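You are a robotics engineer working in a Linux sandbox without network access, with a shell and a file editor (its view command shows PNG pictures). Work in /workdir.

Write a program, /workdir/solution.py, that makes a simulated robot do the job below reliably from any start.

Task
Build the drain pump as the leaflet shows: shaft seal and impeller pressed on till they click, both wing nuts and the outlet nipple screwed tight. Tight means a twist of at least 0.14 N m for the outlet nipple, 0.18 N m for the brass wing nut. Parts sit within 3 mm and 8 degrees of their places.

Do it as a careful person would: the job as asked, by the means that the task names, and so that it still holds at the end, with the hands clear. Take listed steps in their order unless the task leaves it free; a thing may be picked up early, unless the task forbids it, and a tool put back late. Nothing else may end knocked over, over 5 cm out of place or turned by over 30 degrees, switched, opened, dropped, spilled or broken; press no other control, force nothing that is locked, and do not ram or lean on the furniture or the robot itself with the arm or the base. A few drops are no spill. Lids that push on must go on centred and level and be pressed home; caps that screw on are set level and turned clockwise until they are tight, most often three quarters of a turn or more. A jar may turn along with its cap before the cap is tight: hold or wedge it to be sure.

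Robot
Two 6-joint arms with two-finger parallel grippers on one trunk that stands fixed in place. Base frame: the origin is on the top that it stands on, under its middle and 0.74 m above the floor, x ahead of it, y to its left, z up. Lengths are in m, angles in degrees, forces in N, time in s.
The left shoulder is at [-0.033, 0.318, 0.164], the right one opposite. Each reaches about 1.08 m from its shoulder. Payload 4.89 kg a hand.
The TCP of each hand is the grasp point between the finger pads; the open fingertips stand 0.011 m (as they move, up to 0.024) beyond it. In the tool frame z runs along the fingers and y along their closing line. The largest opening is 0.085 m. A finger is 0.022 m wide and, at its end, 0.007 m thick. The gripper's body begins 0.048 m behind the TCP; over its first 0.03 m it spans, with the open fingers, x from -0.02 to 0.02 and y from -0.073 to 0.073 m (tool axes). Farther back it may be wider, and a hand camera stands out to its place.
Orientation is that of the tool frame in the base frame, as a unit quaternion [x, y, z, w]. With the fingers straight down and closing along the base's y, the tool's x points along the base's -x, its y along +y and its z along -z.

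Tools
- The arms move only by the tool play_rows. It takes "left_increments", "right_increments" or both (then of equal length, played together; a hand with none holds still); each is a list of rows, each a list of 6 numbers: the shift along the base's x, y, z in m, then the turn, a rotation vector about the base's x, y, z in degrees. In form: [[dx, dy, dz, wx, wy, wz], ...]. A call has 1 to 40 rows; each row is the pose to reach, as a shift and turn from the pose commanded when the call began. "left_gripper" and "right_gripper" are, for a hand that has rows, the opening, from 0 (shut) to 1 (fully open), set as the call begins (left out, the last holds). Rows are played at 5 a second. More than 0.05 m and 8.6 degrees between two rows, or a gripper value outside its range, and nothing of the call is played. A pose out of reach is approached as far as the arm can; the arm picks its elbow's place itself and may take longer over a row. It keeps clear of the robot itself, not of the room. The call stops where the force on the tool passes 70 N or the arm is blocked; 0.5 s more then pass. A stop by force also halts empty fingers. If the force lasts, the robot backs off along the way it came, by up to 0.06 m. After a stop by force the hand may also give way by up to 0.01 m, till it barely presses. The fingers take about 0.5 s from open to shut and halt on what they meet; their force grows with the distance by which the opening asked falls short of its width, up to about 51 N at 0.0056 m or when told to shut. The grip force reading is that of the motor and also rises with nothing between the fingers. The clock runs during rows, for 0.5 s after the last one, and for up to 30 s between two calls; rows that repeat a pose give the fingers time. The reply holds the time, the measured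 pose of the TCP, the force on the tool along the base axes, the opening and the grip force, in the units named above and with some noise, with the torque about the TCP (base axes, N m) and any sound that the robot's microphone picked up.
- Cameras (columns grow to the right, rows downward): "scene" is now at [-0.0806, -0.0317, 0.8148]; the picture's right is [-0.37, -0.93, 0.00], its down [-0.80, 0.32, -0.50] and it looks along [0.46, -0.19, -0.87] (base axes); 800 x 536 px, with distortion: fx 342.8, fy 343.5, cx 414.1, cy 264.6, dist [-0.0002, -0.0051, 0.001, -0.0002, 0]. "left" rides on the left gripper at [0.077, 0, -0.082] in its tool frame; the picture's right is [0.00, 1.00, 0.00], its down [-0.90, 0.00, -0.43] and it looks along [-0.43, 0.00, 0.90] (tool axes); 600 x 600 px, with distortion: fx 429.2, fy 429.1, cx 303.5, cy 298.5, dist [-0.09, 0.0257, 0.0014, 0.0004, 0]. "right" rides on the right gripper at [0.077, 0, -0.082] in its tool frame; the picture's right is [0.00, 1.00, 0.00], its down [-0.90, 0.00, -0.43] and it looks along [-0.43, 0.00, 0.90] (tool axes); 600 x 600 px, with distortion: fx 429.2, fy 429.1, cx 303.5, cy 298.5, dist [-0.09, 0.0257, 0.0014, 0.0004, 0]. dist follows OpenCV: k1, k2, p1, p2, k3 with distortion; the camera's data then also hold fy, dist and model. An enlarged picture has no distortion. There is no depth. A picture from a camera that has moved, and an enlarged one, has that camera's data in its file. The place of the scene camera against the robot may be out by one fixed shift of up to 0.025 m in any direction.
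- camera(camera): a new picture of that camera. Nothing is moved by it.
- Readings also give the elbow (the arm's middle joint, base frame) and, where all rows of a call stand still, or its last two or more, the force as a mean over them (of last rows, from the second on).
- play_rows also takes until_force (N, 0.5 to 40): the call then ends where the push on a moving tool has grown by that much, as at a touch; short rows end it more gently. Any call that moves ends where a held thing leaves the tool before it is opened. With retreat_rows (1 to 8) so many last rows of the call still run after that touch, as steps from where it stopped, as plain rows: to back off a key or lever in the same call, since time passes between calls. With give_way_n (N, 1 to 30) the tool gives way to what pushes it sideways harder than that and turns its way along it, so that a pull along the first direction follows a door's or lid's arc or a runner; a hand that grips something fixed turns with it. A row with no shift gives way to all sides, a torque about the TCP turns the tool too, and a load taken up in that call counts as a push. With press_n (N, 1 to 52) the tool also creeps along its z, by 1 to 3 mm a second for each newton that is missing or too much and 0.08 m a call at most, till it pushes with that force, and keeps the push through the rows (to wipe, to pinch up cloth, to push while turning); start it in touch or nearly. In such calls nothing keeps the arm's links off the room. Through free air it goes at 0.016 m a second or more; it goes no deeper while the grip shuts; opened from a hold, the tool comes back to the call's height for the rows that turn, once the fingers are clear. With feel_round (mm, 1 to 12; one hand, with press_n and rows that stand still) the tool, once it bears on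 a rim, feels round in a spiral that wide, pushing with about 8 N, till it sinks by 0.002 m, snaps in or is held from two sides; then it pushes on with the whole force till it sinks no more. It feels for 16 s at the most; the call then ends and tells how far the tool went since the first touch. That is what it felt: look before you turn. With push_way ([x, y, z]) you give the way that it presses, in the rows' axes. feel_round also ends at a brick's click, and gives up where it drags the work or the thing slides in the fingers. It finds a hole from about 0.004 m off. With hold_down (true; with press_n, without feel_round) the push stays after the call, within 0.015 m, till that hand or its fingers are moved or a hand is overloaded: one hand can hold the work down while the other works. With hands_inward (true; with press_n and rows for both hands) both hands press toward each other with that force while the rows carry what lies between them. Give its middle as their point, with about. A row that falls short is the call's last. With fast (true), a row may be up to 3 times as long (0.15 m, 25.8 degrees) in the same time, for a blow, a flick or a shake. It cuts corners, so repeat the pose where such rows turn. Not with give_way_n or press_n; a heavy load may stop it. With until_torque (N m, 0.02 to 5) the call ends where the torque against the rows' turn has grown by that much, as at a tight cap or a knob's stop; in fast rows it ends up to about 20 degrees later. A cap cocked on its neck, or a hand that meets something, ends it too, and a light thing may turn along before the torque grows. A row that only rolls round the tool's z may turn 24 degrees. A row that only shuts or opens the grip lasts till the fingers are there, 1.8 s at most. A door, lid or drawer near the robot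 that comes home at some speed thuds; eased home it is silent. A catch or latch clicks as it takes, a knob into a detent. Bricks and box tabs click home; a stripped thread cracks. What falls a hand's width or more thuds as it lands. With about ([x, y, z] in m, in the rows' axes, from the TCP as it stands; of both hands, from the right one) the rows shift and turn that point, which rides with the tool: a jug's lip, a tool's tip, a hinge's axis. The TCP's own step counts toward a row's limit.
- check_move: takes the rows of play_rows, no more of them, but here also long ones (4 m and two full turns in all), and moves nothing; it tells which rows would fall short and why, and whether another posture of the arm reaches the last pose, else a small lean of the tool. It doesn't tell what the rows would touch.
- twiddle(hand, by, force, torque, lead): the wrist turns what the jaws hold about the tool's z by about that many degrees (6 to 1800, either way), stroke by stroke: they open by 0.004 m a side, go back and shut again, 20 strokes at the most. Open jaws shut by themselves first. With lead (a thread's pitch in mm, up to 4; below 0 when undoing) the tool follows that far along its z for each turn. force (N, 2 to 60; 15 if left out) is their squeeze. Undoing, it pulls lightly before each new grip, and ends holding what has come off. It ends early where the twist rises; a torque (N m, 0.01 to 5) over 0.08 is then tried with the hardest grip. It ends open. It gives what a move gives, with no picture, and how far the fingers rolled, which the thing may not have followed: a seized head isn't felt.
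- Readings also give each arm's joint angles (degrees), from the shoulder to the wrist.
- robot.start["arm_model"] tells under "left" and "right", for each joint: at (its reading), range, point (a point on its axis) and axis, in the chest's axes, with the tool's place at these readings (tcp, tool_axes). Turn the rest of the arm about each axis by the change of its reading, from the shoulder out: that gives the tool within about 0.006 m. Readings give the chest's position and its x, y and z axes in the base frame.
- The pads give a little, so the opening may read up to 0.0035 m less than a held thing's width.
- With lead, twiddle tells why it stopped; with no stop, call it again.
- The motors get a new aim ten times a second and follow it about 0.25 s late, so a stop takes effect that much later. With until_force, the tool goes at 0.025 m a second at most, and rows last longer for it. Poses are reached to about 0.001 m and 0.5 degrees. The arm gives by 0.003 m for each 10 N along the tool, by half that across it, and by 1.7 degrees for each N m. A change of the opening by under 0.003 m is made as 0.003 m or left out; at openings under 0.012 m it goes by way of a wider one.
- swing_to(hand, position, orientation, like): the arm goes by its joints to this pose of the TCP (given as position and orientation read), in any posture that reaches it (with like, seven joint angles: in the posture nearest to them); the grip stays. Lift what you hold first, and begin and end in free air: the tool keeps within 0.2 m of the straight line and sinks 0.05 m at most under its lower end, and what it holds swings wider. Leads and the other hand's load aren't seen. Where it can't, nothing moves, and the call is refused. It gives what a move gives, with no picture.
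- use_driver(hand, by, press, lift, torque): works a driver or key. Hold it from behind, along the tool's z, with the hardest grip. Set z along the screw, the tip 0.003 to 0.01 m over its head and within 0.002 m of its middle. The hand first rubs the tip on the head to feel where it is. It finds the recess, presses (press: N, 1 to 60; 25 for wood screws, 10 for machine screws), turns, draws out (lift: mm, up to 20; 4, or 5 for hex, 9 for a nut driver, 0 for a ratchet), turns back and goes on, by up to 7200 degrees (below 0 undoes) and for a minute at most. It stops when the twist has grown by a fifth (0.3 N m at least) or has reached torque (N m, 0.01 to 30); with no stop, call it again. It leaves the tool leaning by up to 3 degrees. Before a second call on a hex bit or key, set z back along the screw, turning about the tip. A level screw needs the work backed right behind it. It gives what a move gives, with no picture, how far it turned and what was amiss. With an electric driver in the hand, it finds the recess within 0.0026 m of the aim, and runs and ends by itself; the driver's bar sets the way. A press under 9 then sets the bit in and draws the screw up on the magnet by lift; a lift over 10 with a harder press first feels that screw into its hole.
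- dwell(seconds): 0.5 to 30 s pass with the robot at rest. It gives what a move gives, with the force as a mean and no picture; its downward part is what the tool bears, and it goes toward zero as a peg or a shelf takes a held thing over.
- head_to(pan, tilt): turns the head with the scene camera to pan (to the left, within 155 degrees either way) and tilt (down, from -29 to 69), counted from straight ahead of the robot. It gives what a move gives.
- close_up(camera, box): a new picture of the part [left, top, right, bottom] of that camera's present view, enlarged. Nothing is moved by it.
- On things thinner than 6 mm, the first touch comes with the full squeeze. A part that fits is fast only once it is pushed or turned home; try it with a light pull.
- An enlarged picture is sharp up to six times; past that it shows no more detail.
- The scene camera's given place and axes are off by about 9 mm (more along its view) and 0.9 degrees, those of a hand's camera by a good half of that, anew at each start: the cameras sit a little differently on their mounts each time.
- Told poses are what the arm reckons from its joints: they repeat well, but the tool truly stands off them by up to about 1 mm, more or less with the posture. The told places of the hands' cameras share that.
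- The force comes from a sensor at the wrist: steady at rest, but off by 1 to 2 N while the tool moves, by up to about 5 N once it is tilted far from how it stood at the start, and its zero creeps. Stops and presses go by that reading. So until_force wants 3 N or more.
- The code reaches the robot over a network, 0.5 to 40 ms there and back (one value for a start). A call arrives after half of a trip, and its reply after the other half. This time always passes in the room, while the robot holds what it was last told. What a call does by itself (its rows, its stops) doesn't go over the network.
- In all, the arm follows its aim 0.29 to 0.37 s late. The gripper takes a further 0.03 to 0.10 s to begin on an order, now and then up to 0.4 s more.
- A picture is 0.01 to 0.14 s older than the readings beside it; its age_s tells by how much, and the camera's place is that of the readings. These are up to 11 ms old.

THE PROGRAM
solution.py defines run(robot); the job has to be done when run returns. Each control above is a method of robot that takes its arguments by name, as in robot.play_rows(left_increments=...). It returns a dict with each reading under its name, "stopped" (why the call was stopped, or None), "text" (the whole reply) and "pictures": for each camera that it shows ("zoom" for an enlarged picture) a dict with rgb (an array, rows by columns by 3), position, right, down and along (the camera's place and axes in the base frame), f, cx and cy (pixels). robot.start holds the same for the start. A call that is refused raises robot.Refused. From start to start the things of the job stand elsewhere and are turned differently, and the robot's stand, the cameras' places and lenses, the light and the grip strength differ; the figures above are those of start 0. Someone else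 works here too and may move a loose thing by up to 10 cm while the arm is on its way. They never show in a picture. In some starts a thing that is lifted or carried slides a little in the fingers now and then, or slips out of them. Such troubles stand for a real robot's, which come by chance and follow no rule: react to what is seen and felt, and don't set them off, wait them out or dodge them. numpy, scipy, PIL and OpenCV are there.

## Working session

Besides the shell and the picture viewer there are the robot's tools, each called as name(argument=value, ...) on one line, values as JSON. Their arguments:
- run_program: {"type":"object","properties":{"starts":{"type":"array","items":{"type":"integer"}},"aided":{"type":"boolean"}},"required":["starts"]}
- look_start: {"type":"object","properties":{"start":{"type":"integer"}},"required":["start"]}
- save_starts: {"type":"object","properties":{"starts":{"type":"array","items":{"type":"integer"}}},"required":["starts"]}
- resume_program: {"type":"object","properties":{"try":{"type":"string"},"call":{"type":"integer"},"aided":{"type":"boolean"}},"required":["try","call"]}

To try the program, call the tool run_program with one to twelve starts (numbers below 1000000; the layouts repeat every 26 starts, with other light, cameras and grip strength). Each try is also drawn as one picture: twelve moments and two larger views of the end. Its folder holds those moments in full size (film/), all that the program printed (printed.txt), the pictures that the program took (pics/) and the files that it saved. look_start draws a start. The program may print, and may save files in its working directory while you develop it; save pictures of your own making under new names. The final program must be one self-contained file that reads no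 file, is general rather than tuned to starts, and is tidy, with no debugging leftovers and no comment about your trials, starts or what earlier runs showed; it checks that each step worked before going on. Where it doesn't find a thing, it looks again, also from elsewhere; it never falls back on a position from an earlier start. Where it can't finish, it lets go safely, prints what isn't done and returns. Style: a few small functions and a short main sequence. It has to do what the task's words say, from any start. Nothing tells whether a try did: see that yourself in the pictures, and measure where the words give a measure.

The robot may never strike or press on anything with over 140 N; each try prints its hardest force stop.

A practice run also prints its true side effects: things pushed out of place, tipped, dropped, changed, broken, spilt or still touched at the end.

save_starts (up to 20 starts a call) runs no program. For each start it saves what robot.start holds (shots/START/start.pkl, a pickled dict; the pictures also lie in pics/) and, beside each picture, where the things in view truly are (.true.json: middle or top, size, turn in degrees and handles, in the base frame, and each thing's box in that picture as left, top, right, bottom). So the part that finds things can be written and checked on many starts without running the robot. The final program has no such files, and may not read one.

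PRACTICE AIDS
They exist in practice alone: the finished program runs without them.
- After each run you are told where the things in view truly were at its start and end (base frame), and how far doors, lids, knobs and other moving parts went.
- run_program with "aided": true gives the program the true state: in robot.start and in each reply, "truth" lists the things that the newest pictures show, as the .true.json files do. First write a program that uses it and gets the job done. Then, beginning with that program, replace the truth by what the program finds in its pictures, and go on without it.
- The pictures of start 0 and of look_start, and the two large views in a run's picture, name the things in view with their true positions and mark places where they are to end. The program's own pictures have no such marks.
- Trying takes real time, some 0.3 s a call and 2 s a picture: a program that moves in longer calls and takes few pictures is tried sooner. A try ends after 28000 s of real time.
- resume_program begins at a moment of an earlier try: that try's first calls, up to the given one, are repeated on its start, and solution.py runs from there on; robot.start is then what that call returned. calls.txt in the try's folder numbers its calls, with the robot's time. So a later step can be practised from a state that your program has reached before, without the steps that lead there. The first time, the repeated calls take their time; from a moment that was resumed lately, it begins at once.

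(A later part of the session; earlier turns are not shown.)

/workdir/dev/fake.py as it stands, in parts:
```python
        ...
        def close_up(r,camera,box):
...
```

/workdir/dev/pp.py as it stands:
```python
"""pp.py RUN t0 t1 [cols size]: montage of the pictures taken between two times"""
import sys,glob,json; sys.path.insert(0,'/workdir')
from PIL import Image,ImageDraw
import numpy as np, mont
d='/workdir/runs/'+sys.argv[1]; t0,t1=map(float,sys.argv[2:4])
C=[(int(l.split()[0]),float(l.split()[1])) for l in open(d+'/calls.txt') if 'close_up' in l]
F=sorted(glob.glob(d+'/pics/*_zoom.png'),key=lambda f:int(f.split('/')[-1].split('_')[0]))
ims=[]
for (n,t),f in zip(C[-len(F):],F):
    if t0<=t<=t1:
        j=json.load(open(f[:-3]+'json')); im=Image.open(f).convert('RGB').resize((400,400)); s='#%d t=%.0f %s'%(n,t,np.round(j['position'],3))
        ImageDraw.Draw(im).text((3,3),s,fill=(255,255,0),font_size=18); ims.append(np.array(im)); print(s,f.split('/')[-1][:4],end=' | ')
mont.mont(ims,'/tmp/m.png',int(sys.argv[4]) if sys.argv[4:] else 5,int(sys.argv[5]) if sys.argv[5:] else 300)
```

```bash
cd /workdir && cat src/e_arm.py src/f_plan.py
```

```text
# ---------------------------------------------------------------- driving an arm

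class Arm:
    def __init__(self, robot, hand):
        self.robot, self.hand, self.reply = robot, hand, robot.start
        self.mount, self.calibrated, self.clicks = np.zeros(6), False, 0
        self.held, self.hold, self.asked, self.opening = None, None, OPEN, OPEN
        self.outmost, self.missed = min(self.joints[0], OUTMOST[hand]), []

    def reading(self, name):
        return np.array(self.reply[f'{self.hand}_{name}'])

    @property
    def pose(self):
        return frame(self.reading('position'), Rotation.from_quat(self.reading('orientation')).as_rotvec(degrees=True))

    @property
    def joints(self):
        return np.delete(self.reading('joint angles'), 2)

    @property
    def width(self):
        return float(self.reading('width'))

    @property
    def holding(self):
        """Whether the held thing still keeps the fingers apart."""
        return self.held is not None and self.width > self.asked + 0.8 * MM

    @property
    def load(self):
        return NOTHING if self.held is None else self.held.at(self.hold).balls

    @property
    def balls(self):
        return body(self.hand, self.joints, self.width, self.load)[0]

    def play(self, rows, width=None, **options):
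        """Plays rows; tells why they were stopped, if they were."""
        options[f'{self.hand}_increments'], carried = np.asarray(rows, float).tolist(), self.holding
        if width is not None:
            self.asked = float(np.clip(width, 0, OPEN))
            options[f'{self.hand}_gripper'] = self.asked / OPEN
        try:
            self.reply = self.robot.play_rows(**options)
        except self.robot.Refused as refusal:
            raise Trouble(f'a move of the {self.hand} arm was refused') from refusal
        self.clicks += bool(re.search('heard:.*(snap|click)', self.reply['text']))
        if carried:
            self.held.pose = self.pose @ self.hold
        if carried and not self.holding:
            raise Trouble(f'the {self.held.name} slipped from the fingers')
        return self.reply['stopped']

    def grip(self, width):
        return self.play(np.zeros((3, 6)), width)

    def shift(self, row, step=0.02, **options):
        """Goes straight by a shift and turn, in rows of the given length."""
        count = min(int(max(norm(row[:3]) / step, norm(row[3:]) / 7)) + 1, 39)
        return self.play(np.minimum(np.arange(1, count + 2) / count, 1)[:, None] * row, **options)

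    def lift(self, height, step=0.02, **options):
        return self.shift(np.array([0, 0, height, 0, 0, 0]), step, **options)

    def line(self, goal, step=0.02, **options):
        return self.shift(difference(self.pose, goal), step, **options)

    def follow(self, path, width=None):
        """Goes through rows of joint angles that lie close together."""
        tools = links(self.hand, path)[-1]
        steps = np.array([difference(a, b) for a, b in zip(tools, tools[1:])])
        stride = 0.022 if self.held else 0.038
        effort = np.r_[0, np.cumsum(np.max([norm(steps[:, :3], axis=1) / stride, norm(steps[:, 3:], axis=1) / 7,
                                            abs(np.diff(path, axis=0))[:, :3].max(1) / 5], 0))]
        marks = np.linspace(0, effort[-1], int(effort[-1]) + 2)[1:]
        rows = links(self.hand, np.transpose([np.interp([*marks, marks[-1]], effort, angles) for angles in path.T]))[-1]
        for chunk in np.array_split(rows, len(rows) // 24 + 1):
            if self.play(difference(self.pose, chunk), width) or not alike(self.pose, chunk[-1], 0.01, 5):
                reached = norm(difference(self.pose, rows) / (0.038, 0.038, 0.038, 7, 7, 7), axis=1).argmin()
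                self.missed.append(rows[-1])
                for row in rows[reached::-1][:4]:
                    self.line(row, 0.04)
                raise Trouble(f'the {self.hand} arm was held up on its way')

    def expect(self, goal):
        """Checks that the tool got to a pose, and notes it if not."""
        if not alike(self.pose, goal, 0.004, 3):
            self.missed.append(goal)
            raise Trouble(f'the {self.hand} hand did not get where it should')

    def zoom(self, point=None, radius=None):
        """A picture from the hand's camera, enlarged to a radius round a point if one is given."""
        box = np.array([0, 0, 600, 600])
        if point is not None:
            offset = carry(inv(self.pose), point) - CAMERA
            depth = offset @ SIGHT
            pixel = 300 + 429 * np.array([offset[1], offset @ np.cross(SIGHT, (0, 1, 0))]) / depth
            half = np.clip(429 * radius / depth, 55, 300)
            middle = np.clip(pixel, half, 600 - half)
            box = np.r_[middle - half, middle + half]
        return self.robot.close_up(camera=self.hand, box=[int(b) for b in box])['pictures']['zoom']


# ---------------------------------------------------------------- keeping clear of everything

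TRANSIT, SHOULDER_MARGIN, ROOMY, TIGHT = 0.2, 0.028, 0.03, 0.015
DRAWN_IN, MISS_COST = (0.33, 0.42), 6
CHANCE = np.random.default_rng(0)
HEAD_DOUBT, HAND_DOUBT, CLOSE_DOUBT = 0.05, 0.012, 0.002
GROUND = np.array(list(itertools.product(np.arange(-0.4, 0.9, 0.03), np.arange(-0.9, 0.9, 0.03), [0])))


class Bench:
    """The two arms, the margin that they keep to the robot's own parts, and what is known of the things."""

    def __init__(self, robot):
        self.robot, self.builder, self.helper = robot, Arm(robot, 'right'), Arm(robot, 'left')
        self.things, self.pump, self.screws, self.ground, self.hint = [], None, {}, None, None
        self.loose = {name: kind.count for name, kind in KINDS.items()}
        self.glances, self.margin, self.mistaken, self.lost = np.zeros(len(GROUND)), ROOMY, [], set()

    def other(self, arm):
        return self.helper if arm is self.builder else self.builder

    def named(self, name):
        return [thing for thing in self.things if thing.name == name]

    def in_front(self, points):
        """Which points lie on the stretch of table that the leaflet faces, where the work is laid out."""
        across, ahead = carry(inv(self.named('leaflet')[0].pose), points).T[:2]
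        return (abs(across - 0.05) < 0.58) & (abs(ahead + 0.24) < 0.36) & ((abs(across) > 0.2) | (ahead < -0.11))

    def worth_searching(self, points):
        """Which points lie where the work is laid out, or clear of the leaflet and near where a thing was lost."""
        to_hint, to_leaflet = (norm(points[..., :2] - place[:2], axis=-1)
                               for place in (self.hint, self.named('leaflet')[0].middle))
        return self.in_front(points) | (to_hint < 0.18) & (to_leaflet > 0.23)

    def look(self, arm, point=None, radius=None):
        balls = np.vstack([MAST, arm.balls[:FIRST_WRIST], self.other(arm).balls])
        return View(arm.zoom(point, radius), arm.mount, balls, arm.pose, arm.width)

    def look_at(self, arm, thing, margin):
        view = self.look(arm, thing.middle, thing.shape.radius + margin)
        view.screens = [other for other in self.things if other is not thing]
        return view

    def supposing(self, thing, *moved):
        """The bench as it would be with a thing taken away, or moved."""
        future = copy.copy(self)
        future.things = [other for other in self.things if other is not thing] + list(moved)
        future.loose = {**self.loose, thing.name: len(future.named(thing.name))}
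        return future


def offsets(thing, points):
    """How far points lie beside, above and under each of a thing's solids."""
    x, y, half_x, half_y, r, bottom, top = thing.shape.solids.T
    u, v, w = np.moveaxis(carry(inv(thing.pose), points), -1, 0)[..., None]
    return np.hypot(np.maximum(abs(u - x) - half_x, 0), np.maximum(abs(v - y) - half_y, 0)) - r, w - top, bottom - w


def thing_gaps(thing, balls):
    """The gap between each ball and a thing; only balls as small as a fingertip get under its overhangs."""
    beside, above, under = offsets(thing, balls[..., :3])
    under *= balls[..., 3:] < 0.015
    return np.hypot((beside - thing.doubt).clip(0), np.maximum(above + 2 * MM, under).clip(0)).min(-1) - balls[..., 3]


def surface(things, points):
    """The height of what lies under each point, or just over it: the table or a top of one of the things."""
    tops = [0 * points[..., 2]]
    for beside, above, _ in (offsets(thing, points) for thing in things):
        tops.append(np.where((beside <= 0) & (above > -4 * MM), points[..., 2:] - above, 0).max(-1))
    return np.max(tops, 0)


def ball_gaps(balls, others):
    """The gap between each ball and the nearest of the others."""
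    gaps = cdist(balls.reshape(-1, 4)[:, :3], others[:, :3]) - others[:, 3]
    return gaps.min(1).reshape(balls.shape[:-1]) - balls[..., 3]


def leeway(bench, balls, spare=()):
    """The room that each ball of an arm has beyond its margin to the mast, its own arm, the table and the things.

    The pads and the load may touch the things in spare."""
    index, heights = np.arange(balls.shape[1]), balls[..., 2] - balls[..., 3]
    gaps = ball_gaps(balls, MAST) - np.where(index < FIRST_CAMERA, bench.margin - 0.012, 0.008)
    outer, inner = balls[:, FIRST_WRIST:, None], balls[:, None, :FIRST_ELBOW]
    own = norm(outer[..., :3] - inner[..., :3], axis=3) - outer[..., 3] - inner[..., 3] - bench.margin
    gaps[:, FIRST_WRIST:] = np.minimum(gaps[:, FIRST_WRIST:], own.min(2))
    low = (index >= FIRST_SHOULDER) & ((index < FIRST_PAD) | (index < FIRST_LOAD) & (heights < -MM))
    gaps[low] = np.minimum(gaps, heights)[low]
    margins = np.select([index < FIRST_UPPER, index < FIRST_PAD, index < FIRST_LOAD],
                        [SHOULDER_MARGIN, 0.005, MM], 0.005)
    for thing in bench.things:
        part = slice(FIRST_SHOULDER, FIRST_PAD if thing in spare else None)
        margin = np.maximum(margins[part], 0.016 * (thing.name == 'leaflet'))
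        gaps[:, part] = np.minimum(gaps[:, part], thing_gaps(thing, balls[:, part]) - margin)
    return gaps


def between(start, goal):
    return np.linspace(start, goal, int((abs(goal - start) / (1.5, 1.5, 1.5, 3, 3, 5)).max()) + 2)


def shortest(nodes, free):
    """The shortest way from the first row of joint angles to the second, over others, along free legs; or None."""
    costs, checked = cdist(*[nodes * (1, 1, 1, 0.5, 0.5, 0.5)] * 2, 'chebyshev') + 5, set()
    for _ in range(300):
        lengths, before = dijkstra(costs, indices=1, return_predecessors=True)
        if np.isinf(lengths[0]):
            break
        legs = [(0, before[0])]
        while legs[-1][1] != 1:
            legs.append((legs[-1][1], before[legs[-1][1]]))
        for i, j in sorted(set(legs) - checked):
            if not free(between(nodes[i], nodes[j])).all():
                costs[i, j] = costs[j, i] = np.inf
                break
            checked.add((i, j))
        else:
            return np.vstack([between(nodes[i], nodes[j]) for i, j in legs])
    return None


def clearance(bench, arm, joints, width):
    """For rows of joint angles: the leeway of each ball, also to the other arm, and the wrist's to the arm's foot."""
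    balls = body(arm.hand, joints, width, arm.load)
    gaps = np.minimum(leeway(bench, balls), ball_gaps(balls, bench.other(arm).balls) - ROOMY)
    side, _, link, _, wrist, _ = links(arm.hand, joints)
    ahead = HANDED[arm.hand] * dot(wrist + WRIST * link - SHOULDER[arm.hand], np.cross(side, UP))
    return np.c_[gaps, ahead - 0.125]


def route(bench, arm, start, goal, width):
    """Clear rows of joint angles from a start to a goal, at transit height or above (with a load, little above)."""
    def room(joints, ceiling):
        heights = links(arm.hand, joints)[-1][:, 2, 3]
        return np.c_[clearance(bench, arm, joints, width), heights - TRANSIT + 0.01, ceiling - heights]

    ends = links(arm.hand, [start, goal])[-1]
    raised = joints_for(arm.hand, [rise(up) @ end for end in ends for up in (0.07, 0.15, 0.23)])
    on_the_way = links(arm.hand, np.linspace(start, goal, 5)[1:-1])[-1]
    sideways = joints_for(arm.hand, [frame(shift) @ tool for tool in on_the_way
                                     for shift in rim(4, 0)[::2, :3] * 0.015])
    places = (0.27, 0.3), (0.3, 0.42), (0.38, 0.25), (0.45, 0.42), (0.55, 0.3), (0.65, 0.42), (0.28, 0.21), (0.5, 0.21)
    upright_ones = [posture(turn, roll, *place) for turn in (start[0], goal[0]) for roll in (start[5], goal[5])
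                    for place in places]
    tiers = [(0, 0.02, 0.29), (12, 0.015, 0.29), (0, 0.02, 9), (12, 0.015, 9), (12, 0.005, 9), (30, 0, 9)]
    for count, spare, ceiling in tiers[0 if arm.held else 2:]:
        at_ends = room([start, goal], ceiling).min(0)
        least = np.minimum(at_ends - 4 * MM, spare).clip(np.minimum(at_ends, 0)) - MM
        scattered = np.repeat([start, goal], count, 0) + CHANCE.normal(0, (12, 15, 15, 20, 15, 25), (2 * count, 6))
        nodes = np.vstack([start, goal, raised, upright_ones, sideways[:2 * count], np.clip(scattered, *LIMITS.T)])
        path = shortest(nodes[(room(nodes, ceiling) > least).all(1)], lambda joints: room(joints, ceiling) > least)
        if path is not None:
            return path
    arm.missed.append(ends[1])
    raise Trouble(f'the {arm.hand} arm has no free way')


def kept_low(bench, arm, path):
    """A loaded arm's path, let down along the fingers as far as there is room, also over things not yet found."""
    tools, depths, free = links(arm.hand, path)[-1], np.zeros(len(path)), np.ones(len(path), bool)
    unfound = [KINDS[name].shape.height for name, count in bench.loose.items() if len(bench.named(name)) < count]
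    lowest = np.min(tools[:, 2, :3] @ arm.load[:, :3].T, 1) + tools[:, 2, 3]
    least = np.minimum(clearance(bench, arm, path, arm.width) - 4 * MM, 0.01)
    for level in np.arange(0.018 + max([0.007, *unfound]), lowest.max(), 0.012)[::-1]:
        deeper = np.maximum(lowest - level, 0) / -tools[:, 2, 2]
        joints = joints_for(arm.hand, tools @ [rise(depth) for depth in deeper])
        free &= (clearance(bench, arm, joints, arm.width) > least).all(1)
        depths[free] = deeper[free]
    index = np.arange(len(path))
    depths = (depths + 0.014 * np.maximum(abs(index - index[:, None]) - 1, 0)).min(1)
    joints = joints_for(arm.hand, tools @ [rise(depth) for depth in depths])
    return np.where(np.isnan(joints), path, joints)


def backed(pose, height=TRANSIT):
    """A tool pose drawn back along the fingers till it is at least so high."""
    return pose @ rise(max(height - pose[2, 3], 0) / pose[2, 2])


def way_down(pose):
    """Tool poses on the way in along the fingers, from transit height to a pose."""
    return [backed(pose), *(pose @ rise(-depth * MM) for depth in (120, 90, 60, 40, 20, 0))]


def go_straight(arm, goal, width=None):
    if (width or not alike(arm.pose, goal, 2 * MM, 1)) and arm.line(goal, 0.025, width=width):
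        raise Trouble(f'the {arm.hand} hand met something')


def travel(bench, arm, goal, width=None):
    """Takes the tool to a pose: back along the fingers, across, and in along the fingers."""
    step = difference(arm.pose, goal)
    if norm(step[:2]) < 0.02 and norm(step[3:]) < 20 and not abs(joints_for(arm.hand, goal)[0, 5] - arm.joints[5]) > 30:
        go_straight(arm, goal, width)
        return arm.expect(goal)
    start, end = joints_for(arm.hand, [backed(arm.pose), backed(goal)])
    if not arm.held or np.isnan(start).any():
        go_straight(arm, backed(arm.pose))
        start = arm.joints
    path = route(bench, arm, start, end, width or arm.width)
    path = kept_low(bench, arm, path) if arm.held else path
    first, last = links(arm.hand, path[[0, -1]])[-1]
    if arm.held:
        go_straight(arm, first)
    way_in = joints_for(arm.hand, [displaced(last, part * difference(last, goal)) for part in np.linspace(0, 1, 21)])
    arm.follow(np.vstack([path, way_in]), width)
    arm.expect(goal)


def turn_range(bench, arm):
    """How far an arm may turn on its foot. Its shoulder, which sweeps low, keeps off the tall things; the builder's
    stands still till the motor is located, and the helper turns outward only where it stays over the work's table."""
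    now = arm.joints[0]
    if arm is bench.builder and bench.loose['motor'] > sum(thing.doubt < HEAD_DOUBT for thing in bench.named('motor')):
        return now - 2, now + 2
    turns = now + np.arange(-360, 361, 2)
    balls = body(arm.hand, posture(0, 0, *DRAWN_IN) + np.outer(turns, np.eye(6)[0]))
    blocked = abs(turns) > LIMITS[0, 1]
    if arm is bench.helper:
        blocked |= (abs(turns - 20) > 110) | (turns < arm.outmost) & ~bench.in_front(balls[:, FIRST_UPPER - 1, :3])
    for thing in bench.named('motor') + bench.named('leaflet'):
        gaps = thing_gaps(thing, balls[:, FIRST_SHOULDER:FIRST_UPPER]).min(1)
        blocked |= gaps < min(SHOULDER_MARGIN, gaps[len(turns) // 2])
    return turns[blocked & (turns < now)].max() + 2, turns[blocked & (turns > now)].min() - 2


def sweep(arm, joints):
    """The balls of an arm on its direct way to some joint angles."""
    return body(arm.hand, np.linspace(arm.joints, joints, 12))


def waiting_places(bench, arm):
    """Joint angles at which an arm may wait, with their costs: as it stands, or drawn in and turned aside."""
    now, (low, high), others = arm.joints[0], turn_range(bench, arm), bench.other(arm).balls
    turns = np.unique(np.clip(np.r_[now, -150:151:15], low, high))
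    joints = np.array([posture(turn, 0, *DRAWN_IN) for turn in turns])
    balls = body(arm.hand, joints, arm.width, arm.load)
    clear = leeway(bench, balls)[:, FIRST_UPPER + 2:].min(1) > 0
    clear &= ball_gaps(balls, others).min(1) > ROOMY
    cut_off = [ball_gaps(sweep(arm, place), others).min() < TIGHT for place in joints]
    missed = sum(alike(pose, links(arm.hand, joints)[-1], 0.05, 20) for pose in arm.missed)
    costs = 0.3 + abs(turns - now) / 300 + 0.8 * np.array(cut_off) + 3 * missed
    places = [(0.0, arm.joints), *zip(costs[clear], joints[clear])]
    return [(cost + max(arm.outmost - place[0], 0) / 40, place) for cost, place in places]


class Plan(NamedTuple):
    cost: float
    arm: Arm
    poses: np.ndarray
    wait: np.ndarray
    grip: tuple = None


def choose(bench, arm, options, costs=0, width=OPEN, load=NOTHING, spare=()):
    """The cheapest option (a row of tool poses) that an arm can take, with the other arm's waiting place; or None."""
    options, other = np.array(options), bench.other(arm)
    joints = joints_for(arm.hand, options).reshape(len(options), -1, 6)
    costs = costs + (abs(joints[:, 0] - arm.joints) / (200, 200, 200, 400, 400, 400)).max(1) + 0 * joints.sum((1, 2))
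    costs += MISS_COST * sum(alike(pose, options[:, -1], 0.1, 20) for pose in arm.missed)
    low, high = turn_range(bench, arm)
    costs[((joints[..., 0] < low) | (joints[..., 0] > high)).any(1)] = np.nan
    order, places = np.argsort(costs)[:np.isfinite(costs).sum()], None
    for batch in (order[k:k + 36] for k in range(0, len(order), 36)):
        balls = body(arm.hand, joints[batch].reshape(-1, 6), width, load)
        room = leeway(bench, balls, spare).reshape(len(batch), -1).min(1)
        if room.max() < 0:
            continue
        batch, balls, room = batch[room >= 0], balls.reshape(len(batch), -1, 4)[room >= 0], room[room >= 0]
        places, plans = places or waiting_places(bench, other), []
        for cost, wait in places:
            there = body(other.hand, wait, other.width, other.load)[0]
            inner, outer = (ball_gaps(balls, part).min(1) - bench.margin for part in np.split(there, [FIRST_UPPER + 4]))
            tight = (np.interp(np.minimum(room, inner), (0, 0.015, 0.06), (1.2, 0.3, 0))
                     + 8 * np.maximum(0.15 - outer, 0))
            totals = np.where(np.minimum(inner, outer) > 0, costs[batch] + cost + tight, np.inf)
            index = batch[totals.argmin()]
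            in_the_way = ball_gaps(sweep(arm, joints[index, 0]), there).min() < TIGHT
            plans.append(Plan(totals.min() + 0.8 * in_the_way, arm, options[index], wait))
        best = min(plans, key=lambda plan: plan.cost)
        if np.isfinite(best.cost):
            return best
    return None


def wait_at(bench, arm, joints):
    if abs(joints - arm.joints).max() > 1:
        travel(bench, arm, links(arm.hand, joints)[-1][0])


def make_way(bench, plan):
    """Sends the other arm to the plan's waiting place; if it cannot get by, the plan's own arm steps aside first."""
    arm, other = plan.arm, bench.other(plan.arm)
    try:
        wait_at(bench, other, plan.wait)
    except Trouble:
        passing = sweep(other, plan.wait).reshape(-1, 4)
        _, aside = min(waiting_places(bench, arm),
                       key=lambda place: place[0] - 100 * min(ball_gaps(body(arm.hand, place[1]), passing).min(), 0.06))
        wait_at(bench, arm, aside)
        wait_at(bench, other, plan.wait)


def wake(arm):
    """Lifts a hand over everything, and unfolds an arm that stands bent over backward."""
    if arm.lift(0.39 - arm.pose[2, 3]):
        raise Trouble(f'the {arm.hand} hand could not rise')
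    if not abs(joints_for(arm.hand, arm.pose)[0] - arm.joints).max() < 5:
        joints = posture(arm.joints[0], arm.joints[5], 0.25, 0.42)
        pose = links(arm.hand, joints)[-1][0]
        arm.reply = arm.robot.swing_to(hand=arm.hand, position=pose[:3, 3].tolist(),
                                       orientation=Rotation.from_matrix(pose[:3, :3]).as_quat().tolist(),
                                       like=np.insert(joints, 2, 0).tolist())
```

```bash
cd /workdir && cat src/h_hand.py
```

```text
# ---------------------------------------------------------------- measuring from close by

def fitted(views, thing, reach, turns, freedom=STANDING, schedules=(FINE,)):
    """A twin of a thing, fitted to the views within reach of its supposed place; scored by the share that matches."""
    slid, trials = thing.at(thing.pose), []
    slide(views[-1], slid, reach, turns)
    for start, reaches in itertools.product((thing, slid), schedules):
        trials.append(start.at(start.pose))
        trials[-1].score = fit(views, trials[-1], reaches, freedom)
    return max(trials, key=lambda trial: trial.score)


def accept(thing, twin, needs=0.42):
    if twin.score > needs:
        thing.pose, thing.doubt = twin.pose, CLOSE_DOUBT
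    return twin.score > needs


def track(views, thing, reach, turns=(0,), freedom=STANDING):
    """Measures a thing that lies within reach of its supposed place; tells whether it is there."""
    return accept(thing, fitted(views, thing, reach, turns, freedom))


def sighted_at(view, thing, pose, height):
    """A twin of a thing at a pose, moved along the line of sight till its foot is at a height."""
    ray = view.camera[:3, 3] - thing.middle
    return thing.at(frame(ray / ray[2] * (height - pose[2, 3])) @ pose)


def standing(views, thing, height, reach, turns):
    """A twin of a thing, fitted as standing at a height, or on the low thing that it would then be buried in."""
    trial = fitted(views, sighted_at(views[-1], thing, upright(thing.pose), height), reach, turns)
    measured = [other for other in views[-1].screens if other.doubt <= CLOSE_DOUBT]
    top = surface(measured, trial.pose[:3, 3] + 0.007 * UP)
    return fitted(views, sighted_at(views[-1], trial, trial.pose, top), 0.003, (0,)) if top > height + 2 * MM else trial


def bedded(view, thing):
    """A twin of a thing, moved along the line of sight onto what lies close under it."""
    gap = thing.bottom[2] - surface(view.screens, np.r_[thing.middle[:2], thing.bottom[2] + 3 * MM])
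    doubt = max(0.03 * norm(view.camera[:3, 3] - thing.middle), 7 * MM)
    return sighted_at(view, thing, thing.pose, thing.pose[2, 3] - gap * (-doubt < gap < 3 * MM))


def locate(views, thing, reach, turns=(0,), needs=0.42):
    """Like track, for a loose thing: if it matches badly as standing, it may be raised, lean or lie."""
    view = views[-1]
    heights = {0, thing.kind.floor, round(max(thing.bottom[2], 0), 3)}
    trials = [(0, standing(views, thing, height, reach, turns)) for height in heights]
    if max(trial.score for _, trial in trials) < 0.68 and thing.name != 'motor':
        guesses = [sighted_at(view, thing, upright(thing.pose), height * MM) for height in (0, 7, 13, 19)]
        count, schedules = len(view.outline(thing)[0]) + 1, (FINE, (3, 2) + FINE, (5, 4, 3, 2, 2) + FINE)
        for guess, freedom, handicap in [(thing, LEANING, 0.12), *((guess, RAISED, 0.08) for guess in guesses),
                                         *((guess, LEANING, 0.16) for guess in guesses)]:
            trial = bedded(view, fitted(views, guess, reach, (0,) if guess.tipped else turns, freedom, schedules))
            trial.score *= min(len(view.outline(trial)[0]) / count, 1)
            if -MM < trial.bottom[2] < max(heights) + 0.025 and tinted(view, trial):
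                trials.append((handicap, trial))
    return accept(thing, max(trials, key=lambda pair: pair[1].score - pair[0])[1], needs)


def align(views, thing):
    """Finds the views' mount, and the place of the thing that they show; gives the share of edges that then match."""
    points, start, seen = thing.shape.edges[::8, :3], thing.pose, []
    for view in views:
        trial = thing.at(start)
        matches(view, trial, 0.03, (-4, 0, 4))
        seen.append(view.project(carry(trial.pose, points)))

    def misses(x):
        views[0].mount[:] = x[:6] * (MM, MM, MM, 0.1, 0.1, 0.1)
        thing.pose = displaced(start, np.r_[x[6:8] * MM, 0, 0, 0, x[8]])
        expected = np.array([view.project(carry(thing.pose, points)) for view in views])
        return np.r_[np.ravel(expected - seen) / 20, x[:6] / 6]

    misses(least_squares(misses, np.zeros(9)).x)
    return fit(views, thing, (4, 3, 2, 1.5, 1, 1, 0.7, 0.5, 0.5), STANDING, (0.01, 0.01, 0.01, 1, 1, 1))


def viewpoints(bench, arm, thing):
    """Plans, one at a time, to see a thing from four sides."""
    poses = []
    for distance in (0.26, 0.2, 0.26, 0.2):
        plan = viewpoint(bench, arm, thing, distance, poses) or viewpoint(bench, arm, thing, 0.32, poses)
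        if plan:
            poses.append(plan.poses[-1])
            yield plan


def calibrate(bench, arm):
    """Finds how a hand's camera sits on its mount, by looking at one thing from several sides."""
    for thing in (thing for name in ('motor', 'housing', 'board', 'impeller', 'nipple') for thing in bench.named(name)):
        if len(list(viewpoints(bench, arm, thing))) < 2:
            continue
        views, trial = [], thing.at(thing.pose)
        for plan in viewpoints(bench, arm, thing):
            go(bench, plan, plan.poses[-1], OPEN)
            views.append(bench.look_at(arm, thing, 0.025))
        arm.calibrated = len(views) > 1 and align(views, trial) > 0.55
        if arm.calibrated:
            thing.pose, thing.doubt = trial.pose, CLOSE_DOUBT
            return
        arm.mount[:] = 0
    raise Trouble(f'the {arm.hand} camera could not be set right')


def measure_hold(bench, arm):
    """Measures how the held thing sits in the fingers, where it may have slid or turned; tells whether it is seen."""
    thing, trials = arm.held, []
    views = [bench.look(arm, thing.middle, thing.shape.radius + 0.008)]
    swings = [(0, 0)] + [pair for angle in (7, -7, 14, -14, 21, -21) for pair in ((0, angle), (angle, 0))]
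    pads = rise(fingertips(arm.width) - 6 * MM)
    for (tilt, turn), drop in itertools.product(swings, (0, 3, -3, 7, 11)):
        swung = pads @ frame(turn=(0, tilt, 0)) @ inv(pads) @ arm.hold @ spin(turn)
        trial = thing.at(rise(-drop * MM) @ arm.pose @ swung)
        trial.score = fit(views, trial, (3,) * bool(trials) + FINE, GRIPPED, axes=arm.pose[:3, :3])
        trials.append(trial)
        if trial.score > 0.72:
            break
    best = max(trials, key=lambda trial: trial.score)
    if best.score > 0.5 and lean(best.pose) < 1.5:
        best.pose = upright(best.pose)
        fit(views, best, FINE[-3:], (0.001, 0.001, 0.001, 0, 0, 2))
    if best.score > 0.5:
        thing.pose, arm.hold = best.pose, inv(arm.pose) @ best.pose
    return best.score > 0.5


def check_hold(bench, arm, closely=False):
    """Makes sure that the held thing is still there; the limp ring is only felt, the others are measured too."""
    if not arm.holding:
        raise Trouble(f'the {arm.held.name} slipped from the fingers')
    if arm.held.name != 'ring' and not (measure_hold(bench, arm) and lean(DOWN @ arm.hold) < 8) and closely:
        raise Trouble(f'the {arm.held.name} sits askew in the fingers')


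# ---------------------------------------------------------------- picking up and setting down

class Grip(NamedTuple):
    """In mm: the fingertips' height over the foot, the width between the pads, the opening on the way in,
    how much less than the width is asked, and how far the TCP is from the axis. turns: where the pads may lie.
    along: for a grip that doesn't follow the part's lean, the place on the part's axis where it is taken."""
    tips: float
    width: float
    opening: float
    squeeze: float = 99
    aside: float = 0
    turns: tuple = tuple(range(0, 360, 15))
    along: float = 0


GRIPS = {'motor': Grip(66.5, 46.7, 68, turns=(0, 180)), 'seal': Grip(3.3, 20, 34, squeeze=3.5),
         'impeller': Grip(1.5, 41.6, 56, turns=tuple(range(30, 360, 60))), 'ring': Grip(1.5, 6.7, 14, aside=25.5),
         'housing': Grip(36, 30.1, 46), 'nut': Grip(2, 14.4, 28, turns=(0, 180, 15, -15, 165, 195)),
         'ball': Grip(1, 16, 30), 'nipple': Grip(18, 17.8, 32)}
SPARE_GRIPS = {'nut': (Grip(11.2, 2.8, 14, turns=(0, 180), along=14), Grip(5, 32, 42, turns=(90, 270), along=12)),
               'ball': (Grip(1, 16, 23), Grip(10.3, 15.3, 26)), 'seal': (Grip(3.3, 20, 27, squeeze=3.5),)}
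TIPPED_GRIPS = {'seal': Grip(1, 20, 34, squeeze=3.5, turns=(90, 270), along=9),
                'nut': Grip(1.2, 31, 46, turns=(90, 270), along=13),
                'nipple': Grip(9, 33.8, 48, turns=(90, 270), along=8)}
UPRIGHT, TILTS, STEEPEST = (0,), (0, 12, -12, 24, -24, 35, -35, 45, -45), 65


def grasp(grip, turn=0, tilt=0):
    """The tool's pose on a part; tilted, it leans about the closing line with its lower corner kept at height."""
    return (spin(turn) @ frame((0, grip.aside * MM, (grip.tips + 6 * abs(np.sin(np.radians(tilt)))) * MM)) @ DOWN
            @ frame(turn=(0, tilt, 0)) @ frame((5 * MM * np.sign(tilt), 0, -fingertips(grip.width * MM))))


def footing(thing, grip):
    """The pose that a grip is taken on: the thing's own, or an upright one under a place on its axis."""
    x, y, _ = carry(thing.pose, UP * grip.along * MM)
    return frame((x, y, thing.bottom[2]), (0, 0, heading(thing.pose))) if grip.along else thing.pose


def grip_plan(bench, arm, thing, grip, tilts, spare):
    """A plan to take a thing by a grip, such that it can be set down upright; or None."""
    ways = list(itertools.product(grip.turns, tilts))
    grasps = np.array([grasp(grip, turn, tilt) for turn, tilt in ways])
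    costs = np.array([abs(tilt) / 20 + (thing.name in ('nut', 'ring') and turn % 180 > 0) for turn, tilt in ways])
    if thing.name == 'ring' and bench.named('board'):
        grasps = spin(heading(bench.named('board')[0].pose) - heading(thing.pose) + 90) @ grasps
    if thing.name == 'housing' and bench.pump and arm is bench.builder:
        costs += np.nan_to_num(abs(joints_for(arm.hand, bench.pump.pose @ rise(0.08) @ grasps)[:, 5]) / 200, nan=9)
    poses = footing(thing, grip) @ grasps
    camera_side, _, from_foot = (thing.pose[:3, 2] @ poses[:, :3, :3]).T
    costs[(poses[:, 2, 2] > -0.6) | (from_foot > 0.7) | thing.tipped & (camera_side < 0)] = np.nan
    options = [way_down(pose) for pose in poses]
    sight = np.pad(np.linspace(CAMERA, (0, 0, 0), 8), ((0, 0), (0, 1)))
    plan = choose(bench, arm, options, costs, grip.opening * MM, sight, spare)
    if not plan or plan.cost > MISS_COST:
        plan = choose(bench, arm, options, costs, grip.opening * MM, NOTHING, spare)
    return plan and plan._replace(grip=grip)


def grips(thing):
    """The grips that a thing allows as it stands or lies, the best first."""
    if not thing.tipped:
        return [GRIPS[thing.name], *SPARE_GRIPS.get(thing.name, ())]
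    grip = TIPPED_GRIPS.get(thing.name)
    axis = grip and (carry(thing.pose, UP * grip.along * MM) - thing.bottom)[2] / MM
    return [grip._replace(tips=tips) for tips in np.arange(grip.tips, max(axis, grip.tips + 1), 3)] if grip else []


def grasp_plan(bench, arm, thing, tilts, roughly=False):
    """A plan to grasp a thing: upright by its usual grip, else by any that it allows; or None.

    Roughly, the small things round it are left out till they are seen from close by.
    Where room is tight, the fingertips may come right up to the leaflet."""
    spare = [other for other in bench.things if other is thing or (thing.name, other.name) == ('ring', 'board')
             or (bench.margin == TIGHT if other.name == 'leaflet' else roughly and other.doubt > CLOSE_DOUBT)]
    plans = (grip_plan(bench, arm, thing, grip, tilts, spare) for grip in grips(thing)
             if grip is GRIPS[thing.name] or tilts != UPRIGHT)
    return next(filter(None, plans), None)


def inspect(bench, arm, thing):
    """Measures a thing that a hand's camera is near; gives the view of it, or forgets it if it is not there."""
    view = bench.look_at(arm, thing, 0.025)
    if not locate([view], thing, 0.022, range(0, thing.kind.period or 1, 5), needs=0.52):
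        bench.mistaken.append(thing.at(thing.pose))
        lose(bench, thing)
        raise Trouble(f'the {thing.name} was not where it had been seen')
    return view


def look_over(bench, plan, thing):
    """Hovers over a thing and measures it and its neighbours; gives the view of it."""
    go(bench, plan, plan.poses[-1] @ rise(-0.09), plan.grip.opening * MM)
    wide = bench.look(plan.arm)
    for other in bench.things:
        neighbour = other.name not in ('leaflet', thing.name) and apart(other.pose, thing.pose) < 0.15
        if neighbour and other.doubt > CLOSE_DOUBT:
            track([wide], other, 0.015, (-5, 0, 5))
    return inspect(bench, plan.arm, thing)


def reach_round(arm, thing, goal):
    """Lowers the open fingers round a thing, feeling for anything in their way."""
    last = np.r_[3 * MM * goal[:3, 2], 0, 0, 0]
    if arm.line(goal @ rise(-3 * MM), 0.005, until_force=8) or arm.shift(last):
        arm.missed.append(goal)
        raise Trouble(f'the fingers met something at the {thing.name}')
    arm.expect(goal)


def reach_deeper(arm):
    """Draws the finger inside the ring off the rail under it, and goes down while there is room; gives how far."""
    arm.shift(np.r_[-5 * MM * arm.pose[:3, 1], 0, 0, 0])
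    height = arm.pose[2, 3]
    if arm.lift(-7 * MM, 0.0025, until_force=4):
        arm.lift(1.1 * MM)
    return height - arm.pose[2, 3]


def close_on(arm, thing, grip):
    """Shuts the fingers on a thing; slowly on a lying one, which may roll in them to its usual width."""
    for width in np.arange(grip.width - 2, max(grip.width - grip.squeeze, 13), -4) if thing.tipped else ():
        arm.grip(width * MM)
    if arm.grip((grip.width - grip.squeeze) * MM):
        arm.lift(1.1 * MM, width=arm.asked)
    if not min(grip.width, GRIPS[thing.name].width) - 3.5 < arm.width / MM < grip.width + 3.5:
        arm.grip(grip.opening * MM)
        raise Trouble(f'the fingers missed the {thing.name}')


def take(bench, plan, thing, tilts):
    """Picks a thing up after a look from above and one from just over it."""
    arm, views = plan.arm, [look_over(bench, plan, thing)]
    plan = grasp_plan(bench, arm, thing, tilts)
    if not plan:
        raise Trouble(f'there is no room for the fingers round the {thing.name}')
    grip, height = plan.grip, 2 * thing.shape.radius if thing.tipped else thing.shape.height
    on_thing = inv(footing(thing, grip)) @ plan.poses[-1]
    over = (height + (9 - grip.tips) * MM) / -on_thing[2, 2]
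    go(bench, plan, plan.poses[-1] @ rise(-over), grip.opening * MM)
    views.append(bench.look_at(arm, thing, 0.01))
    if not locate(views, thing, 0.004):
        raise Trouble(f'the {thing.name} was not under the hand')
    reach_round(arm, thing, footing(thing, grip) @ on_thing)
    if thing.name == 'ring':
        on_thing = rise(-reach_deeper(arm)) @ on_thing
    if thing.tipped:
        on_thing = inv(thing.pose) @ arm.pose
    close_on(arm, thing, grip)
    bench.things.remove(thing)
    bench.loose[thing.name] -= 1
    arm.held, arm.hold, arm.opening = thing, inv(on_thing), grip.opening * MM
    arm.line(arm.pose @ rise(-0.025), 0.01)
    check_hold(bench, arm)


def release(arm):
    """Opens the fingers and draws them back; gives the thing that they held."""
    thing, arm.held = arm.held, None
    arm.grip(arm.opening)
    arm.line(arm.pose @ rise(-0.05), 0.012)
    return thing


def lower(arm, height, force=5):
    """Lowers the held thing till it bears on something, to 3 mm under a height at most."""
    return arm.lift(height - 3 * MM - arm.held.pose[2, 3], 0.0025, until_force=force)


def free_spots(bench, thing):
    """Poses on the table where a thing has room, first those that are roomy, near and handy for the builder."""
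    others = [other for other in bench.things if other is not thing]
    turns = (0, 45, -45, 90) if thing.name == 'motor' else (0,)
    spots = np.array([frame(place) @ spin(heading(thing.pose) + turn) for place in bench.ground for turn in turns])
    edges = np.vstack([np.zeros(3), thing.shape.edges[::6, :3]]) * (1, 1, 0)
    balls = np.pad(edges @ spots[:, :3, :3].transpose(0, 2, 1) + spots[:, None, :3, 3], ((0, 0), (0, 0), (0, 1)))
    room = np.min([ball_gaps(balls, np.c_[FEET, (0, 0, 0), (0.12, 0.11, 0.11)])]
                  + [thing_gaps(other, balls) - 0.03 * (other is bench.pump) for other in others], axis=(0, 2))
    reach = norm(spots[:, :2, 3] - SHOULDER['right'][:2], axis=1)
    costs = (60 * np.maximum(abs(reach - 0.46) - 0.17, 0) + 40 * np.maximum(0.06 - room, 0)
             + 2 * norm(spots[:, :3, 3] - thing.pose[:3, 3], axis=1) + np.tile(np.abs(turns), len(bench.ground)) / 200)
    return spots[room > 0.008][np.argsort(costs[room > 0.008])]


def eased(hold):
    """The hold that a thing is set down by. One taken lying is let go while it still leans, and rocks onto its foot;
    one taken on its head is first laid on its side."""
    axis, left = np.cross(UP, -hold[2, :3]), lean(DOWN @ hold) - STEEPEST
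    return hold @ frame(turn=axis / norm(axis) * (left if left < 50 else 90)) @ rise(-5 * MM) if left > 0 else hold


def landings(bench, arm, thing, hold, opening):
    """Plans to set a thing down on the free spots that an arm reaches, the best first."""
    turns = np.array([spin(turn) for turn in range(0, 360, 180 if thing.name == 'motor' else 30)]) @ inv(eased(hold))
    for spot in free_spots(bench, thing):
        if np.isfinite(joints_for(arm.hand, spot @ turns)).any():
            options = [way_down(pose) for pose in rise(0.007) @ spot @ turns]
            plan = choose(bench.supposing(thing), arm, options, 0, opening, thing.at(hold).balls)
            if plan:
                yield plan


def suits(bench, thing):
    """Whether the builder can work on a thing where it stands: grasp a part upright, turn its hand over the motor."""
    if thing.name != 'motor':
        plan = grasp_plan(bench, bench.builder, thing, UPRIGHT, roughly=True)
        return plan is not None and plan.cost < 2 * MISS_COST
    pump = thing.at(thing.pose)
    pump.shape = FINISHED
    places = [thing.pose @ frame((x * MM, y * MM, 0.15)) for x, y in ((0, 0), (-STUD, 0), (STUD, 0), (0, OUTLET))]
    poses = np.array([place @ spin(turn) @ DOWN for place in places for turn in range(0, 360, 30)])
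    rolls = joints_for('right', poses)[:, 5]
    reached = poses[np.isfinite(rolls)]
    return (norm(thing.pose[:2, 3] - SHOULDER['right'][:2]) > 0.255 and np.isnan(rolls).sum() <= len(places)
            and all(choose(bench.supposing(thing, stage), bench.builder, [reached], 0, 0.04, spare=[stage])
                    for stage in (pump, thing)))


def landing(bench, arm, thing, hold, opening):
    """The best plan to set a thing down, and whether the builder can then work on it."""
    first = None
    for plan in itertools.islice(landings(bench, arm, thing, hold, opening), 50):
        moved, first = thing.at(on_table(plan.poses[-1] @ hold)), first or plan
        if suits(bench.supposing(thing, moved), moved):
            return plan, True
    return first, False


def set_down(bench, arm):
    """Sets what a hand holds on a free spot of the table."""
    plan, _ = landing(bench, arm, arm.held, arm.hold, arm.opening)
    if not plan:
        raise Trouble(f'there is no free spot for the {arm.held.name}')
    go(bench, plan, rise(0.02) @ plan.poses[-1])
    check_hold(bench, arm)
    hold = eased(arm.hold)
    arm.line(rise(0.012) @ on_table(plan.poses[-1] @ hold) @ inv(hold))
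    lower(arm, -4 * MM)
    thing = release(arm)
    thing.pose = rise(-thing.bottom[2]) @ thing.pose if lean(thing.pose) > 60 else on_table(thing.pose)
    bench.things.append(thing)
    bench.loose[thing.name] += 1


def mover(bench, thing, tilts):
    """A plan to grasp a thing for the hand that can then set it down best; or None."""
    choices = []
    for arm in (bench.builder, bench.helper):
        plan = grasp_plan(bench, arm, thing, tilts, roughly=True)
        if not plan:
            continue
        end, good = landing(bench, arm, thing, inv(plan.poses[-1]) @ thing.pose, plan.grip.opening * MM)
        if end:
            choices.append((plan.cost + (arm is bench.helper) + 4 * (not good), plan))
    return min(choices, key=lambda choice: choice[0])[1] if choices else None


def relocate(bench, thing):
    """Carries a thing to where the builder can work on it, or else nearer to there."""
    tilts = TILTS[:3] if thing.name == 'motor' else TILTS
    for bench.margin in (ROOMY, TIGHT):
        plan = mover(bench, thing, tilts)
        if plan and plan.cost > MISS_COST and bench.margin == ROOMY:
            continue
        if plan and plan.arm.calibrated:
            take(bench, plan, thing, tilts)
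            return set_down(bench, plan.arm)
        if plan:
            bench.margin = ROOMY
            return calibrate(bench, plan.arm)
    arm = thing.doubt > CLOSE_DOUBT and look_from(bench, thing, (0.22, 0.3))
    if not arm:
        lose(bench, thing)
        raise Trouble(f'neither hand can move the {thing.name}')
    if arm.calibrated:
        inspect(bench, arm, thing)
    else:
        calibrate(bench, arm)


def make_handy(bench, name):
    """Gives a thing of this name, standing where the builder can work on it."""
    for _ in range(6):
        bench.margin = ROOMY
        survey(bench, [name])
        things = sorted(bench.named(name), key=lambda thing: apart(thing.pose, bench.builder.pose))
        if not things:
            bench.mistaken.clear()
            raise Trouble(f'found no {name}')
        handy = next((thing for thing in things if suits(bench, thing)), None)
        if not handy:
            relocate(bench, things[0])
        elif bench.builder.calibrated:
            return handy
        else:
            calibrate(bench, bench.builder)
    raise Trouble(f'the {name} could not be brought within reach')


def fetch(bench, name):
    """Gets a part upright into the builder's hand."""
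    part = make_handy(bench, name)
    take(bench, grasp_plan(bench, bench.builder, part, UPRIGHT, roughly=True), part, UPRIGHT)
```

```bash
cd /workdir && ls runs | tail -20 && cat runs/059_start118/printed.txt && sed -n 262,320p runs/059_start118/calls.txt | cut -c1-260
```

```text
056_start109
056_start110
056_start99
057_start106
058_start106
058_start108
059_start111
059_start112
059_start113
059_start114
059_start115
059_start116
059_start117
059_start118
059_start119
059_start120
059_start121
059_start122
060_start119
061_start119
Setback: the housing was not under the hand.
Setback: the housing was not where it had been seen.
Setback: the nut does not go down to its seat.
Setback: the right arm was held up on its way.
The pump is built.
262 434.6 s play_rows
263 437.8 s play_rows
264 441.7 s play_rows
265 444.7 s play_rows
266 448.2 s play_rows
267 450.0 s play_rows
268 451.5 s play_rows
269 452.7 s play_rows
270 456.4 s play_rows
271 456.4 s close_up
272 456.4 s close_up
273 458.1 s play_rows
274 458.1 s close_up
275 460.1 s play_rows
276 461.2 s play_rows
277 462.7 s play_rows
278 464.1 s play_rows
279 464.1 s close_up
280 467.9 s play_rows
281 471.3 s play_rows
282 471.3 s close_up
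283 471.4 s close_up
284 471.4 s close_up
285 473.3 s play_rows
286 473.3 s close_up
287 473.3 s close_up
288 473.4 s close_up
289 474.8 s play_rows
290 476.0 s play_rows
291 477.4 s play_rows
292 478.7 s play_rows
293 480.4 s play_rows
294 481.5 s play_rows
295 482.5 s play_rows
296 483.6 s play_rows
297 484.6 s play_rows
298 485.9 s play_rows
299 488.4 s play_rows
300 488.4 s close_up
301 490.4 s play_rows
302 492.6 s play_rows
303 494.0 s play_rows
304 495.9 s play_rows
305 498.9 s play_rows
306 500.0 s play_rows
307 501.7 s play_rows
308 501.7 s close_up
309 501.8 s close_up
310 503.7 s play_rows
311 507.8 s play_rows
312 511.9 s play_rows
313 511.9 s close_up
314 513.9 s play_rows
315 514.9 s play_rows
316 516.4 s play_rows
317 517.8 s play_rows
318 517.8 s close_up
319 522.0 s play_rows
320 525.7 s play_rows
```

```bash
cd /workdir && cat dev/probe.py && python dev/pp.py 059_start118 460 490 4 400 && ls runs/059_start118 runs/059_start118/pics | head -30
```

```text
def run(robot):
    print(' '.join(robot.start['text'].split('\n'))[:1100])
    robot.camera(camera='scene'); robot.camera(camera='left'); robot.camera(camera='right')
#279 t=464 [ 0.391 -0.644  0.133] 317_ | #282 t=471 [ 0.462 -0.578  0.25 ] 321_ | #283 t=471 [ 0.462 -0.578  0.25 ] 322_ | #284 t=471 [ 0.462 -0.578  0.25 ] 323_ | #286 t=473 [ 0.462 -0.577  0.226] 325_ | #287 t=473 [ 0.462 -0.577  0.226] 326_ | #288 t=473 [ 0.462 -0.577  0.226] 327_ | #300 t=488 [ 0.537 -0.698  0.133] 339_ | runs/059_start118:
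calls.txt
film
film.png
pics
printed.txt
solution.py

runs/059_start118/pics:
000_left.json
000_left.png
000_right.json
000_right.png
000_scene.json
000_scene.png
004_zoom.json
004_zoom.png
005_zoom.json
005_zoom.png
007_zoom.json
007_zoom.png
008_zoom.json
008_zoom.png
009_zoom.json
009_zoom.png
010_zoom.json
010_zoom.png
012_zoom.json
012_zoom.png
015_zoom.json
```

View /tmp/m.png

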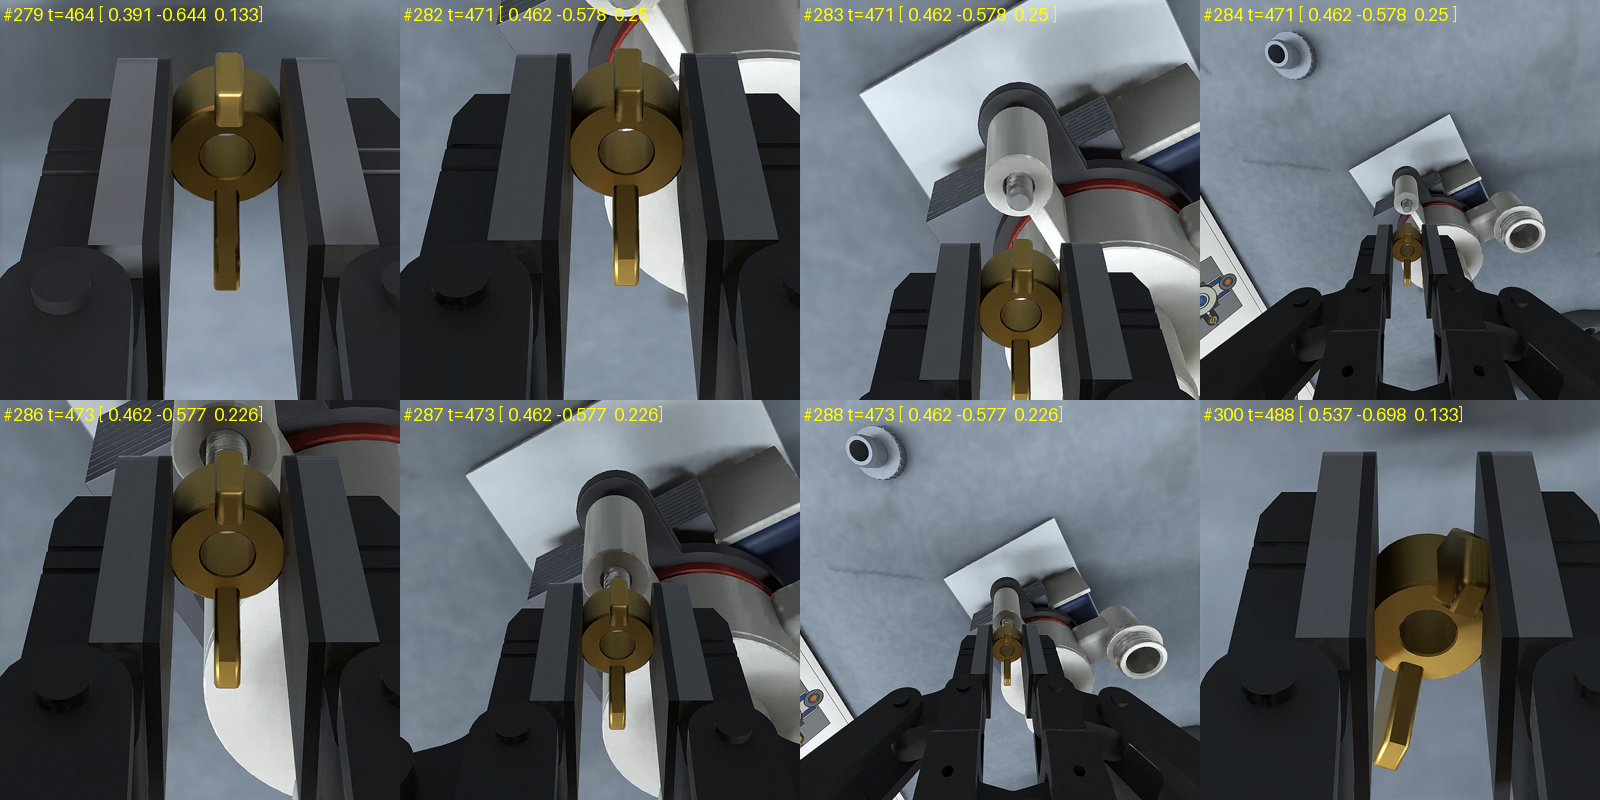

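```bash
cd /workdir && cat > dev/probe.py <<'E'
def run(robot):
    print(' '.join(robot.start['text'].split('\n'))[:1300])
    robot.close_up(camera='right', box=[180, 250, 420, 490])
E
cp dev/probe.py solution.py
```

```text
(no output)
```

resume_program(try="059_start118", call=291)

```text
start 118: the program ran to its end; ended at 477 s after 1 calls; force stops 0; side effects: pump nut1 is still touched; picture: runs/062_start118/film.png
truly, at the start (base frame, m): drain pump motor middle [0.379, -0.487, 0.056], turned -21.0 degrees; sealing ring middle [0.087, -0.075, 0.022], turned -63.0 degrees; pump housing middle [0.706, -0.511, 0.029], turned 172.0 degrees; check ball middle [0.131, -0.274, 0.008], turned -134.0 degrees; shaft seal middle [0.23, -0.141, 0.006], turned 83.0 degrees; impeller middle [0.278, -0.351, 0.007], turned 1.0 degrees; brass wing nut middle [0.336, -0.316, 0.009], turned 177.0 degrees; brass wing nut middle [0.433, -0.71, 0.009], turned 122.0 degrees; outlet nipple middle [0.544, -0.532, 0.02], turned 144.0 degrees; leaflet middle [0.491, -0.151, 0.133], turned -44.0 degrees
truly, at the end (base frame, m): drain pump motor middle [0.373, -0.489, 0.056], turned -27.0 degrees; sealing ring middle [0.373, -0.49, 0.069], turned 63.0 degrees; pump housing middle [0.363, -0.509, 0.1], turned -27.0 degrees; check ball middle [0.131, -0.274, 0.008], turned -134.0 degrees; brass wing nut middle [0.419, -0.513, 0.118], turned -66.0 degrees; outlet nipple middle [0.544, -0.532, 0.02], turned 144.0 degrees; leaflet middle [0.491, -0.151, 0.133], turned -44.0 degrees
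clock: 477.4 left_position: [0.5594, -0.0358, 0.3896] left_orientation: [0.0, 1.0, 0.0, 0.0] left_wrist_force: [-0.3, -0.6, -0.7] left_ft_torque: [0.08, -0.06, 0.0] left_width: 0.0853 left_grip_force: 0.0 left_joint angles: [30.9, 25.0, 0.0, 52.9, 77.9, 90.0, 30.9] left_elbow: [0.2099, 0.322, 0.5489] right_position: [0.4188, -0.5135, 0.1355] right_orientation: [0.882, -0.472, 0.0, -0.002] right_wrist_force: [0.0, -0.4, -0.3] right_ft_torque: [0.05, -0.04, 0.07] right_width: 0.0148 right_grip_force: 42.4 right_joint angles: [-35.9, -12.4, 0.0, 133.3, 120.9, 89.8, -159.6] right_elbow: [-0.0101, -0.3609, 0.579] right joints allow a turn about the tool's z of: [330.0, -10.0] chest position: [-0.0002, -0.0, 0.1641] chest axes: [[1.0, 0.0, 0.0], [0.0, 1.0, 0.0], [0.0, 0.0, 1.0]] head pan, tilt: [-20.0, 68.7] stopped in row 4 (right hand): the force on the tool changed by as much as was asked; the commanded pose now lies on the row's line, as far along as the tool got
```

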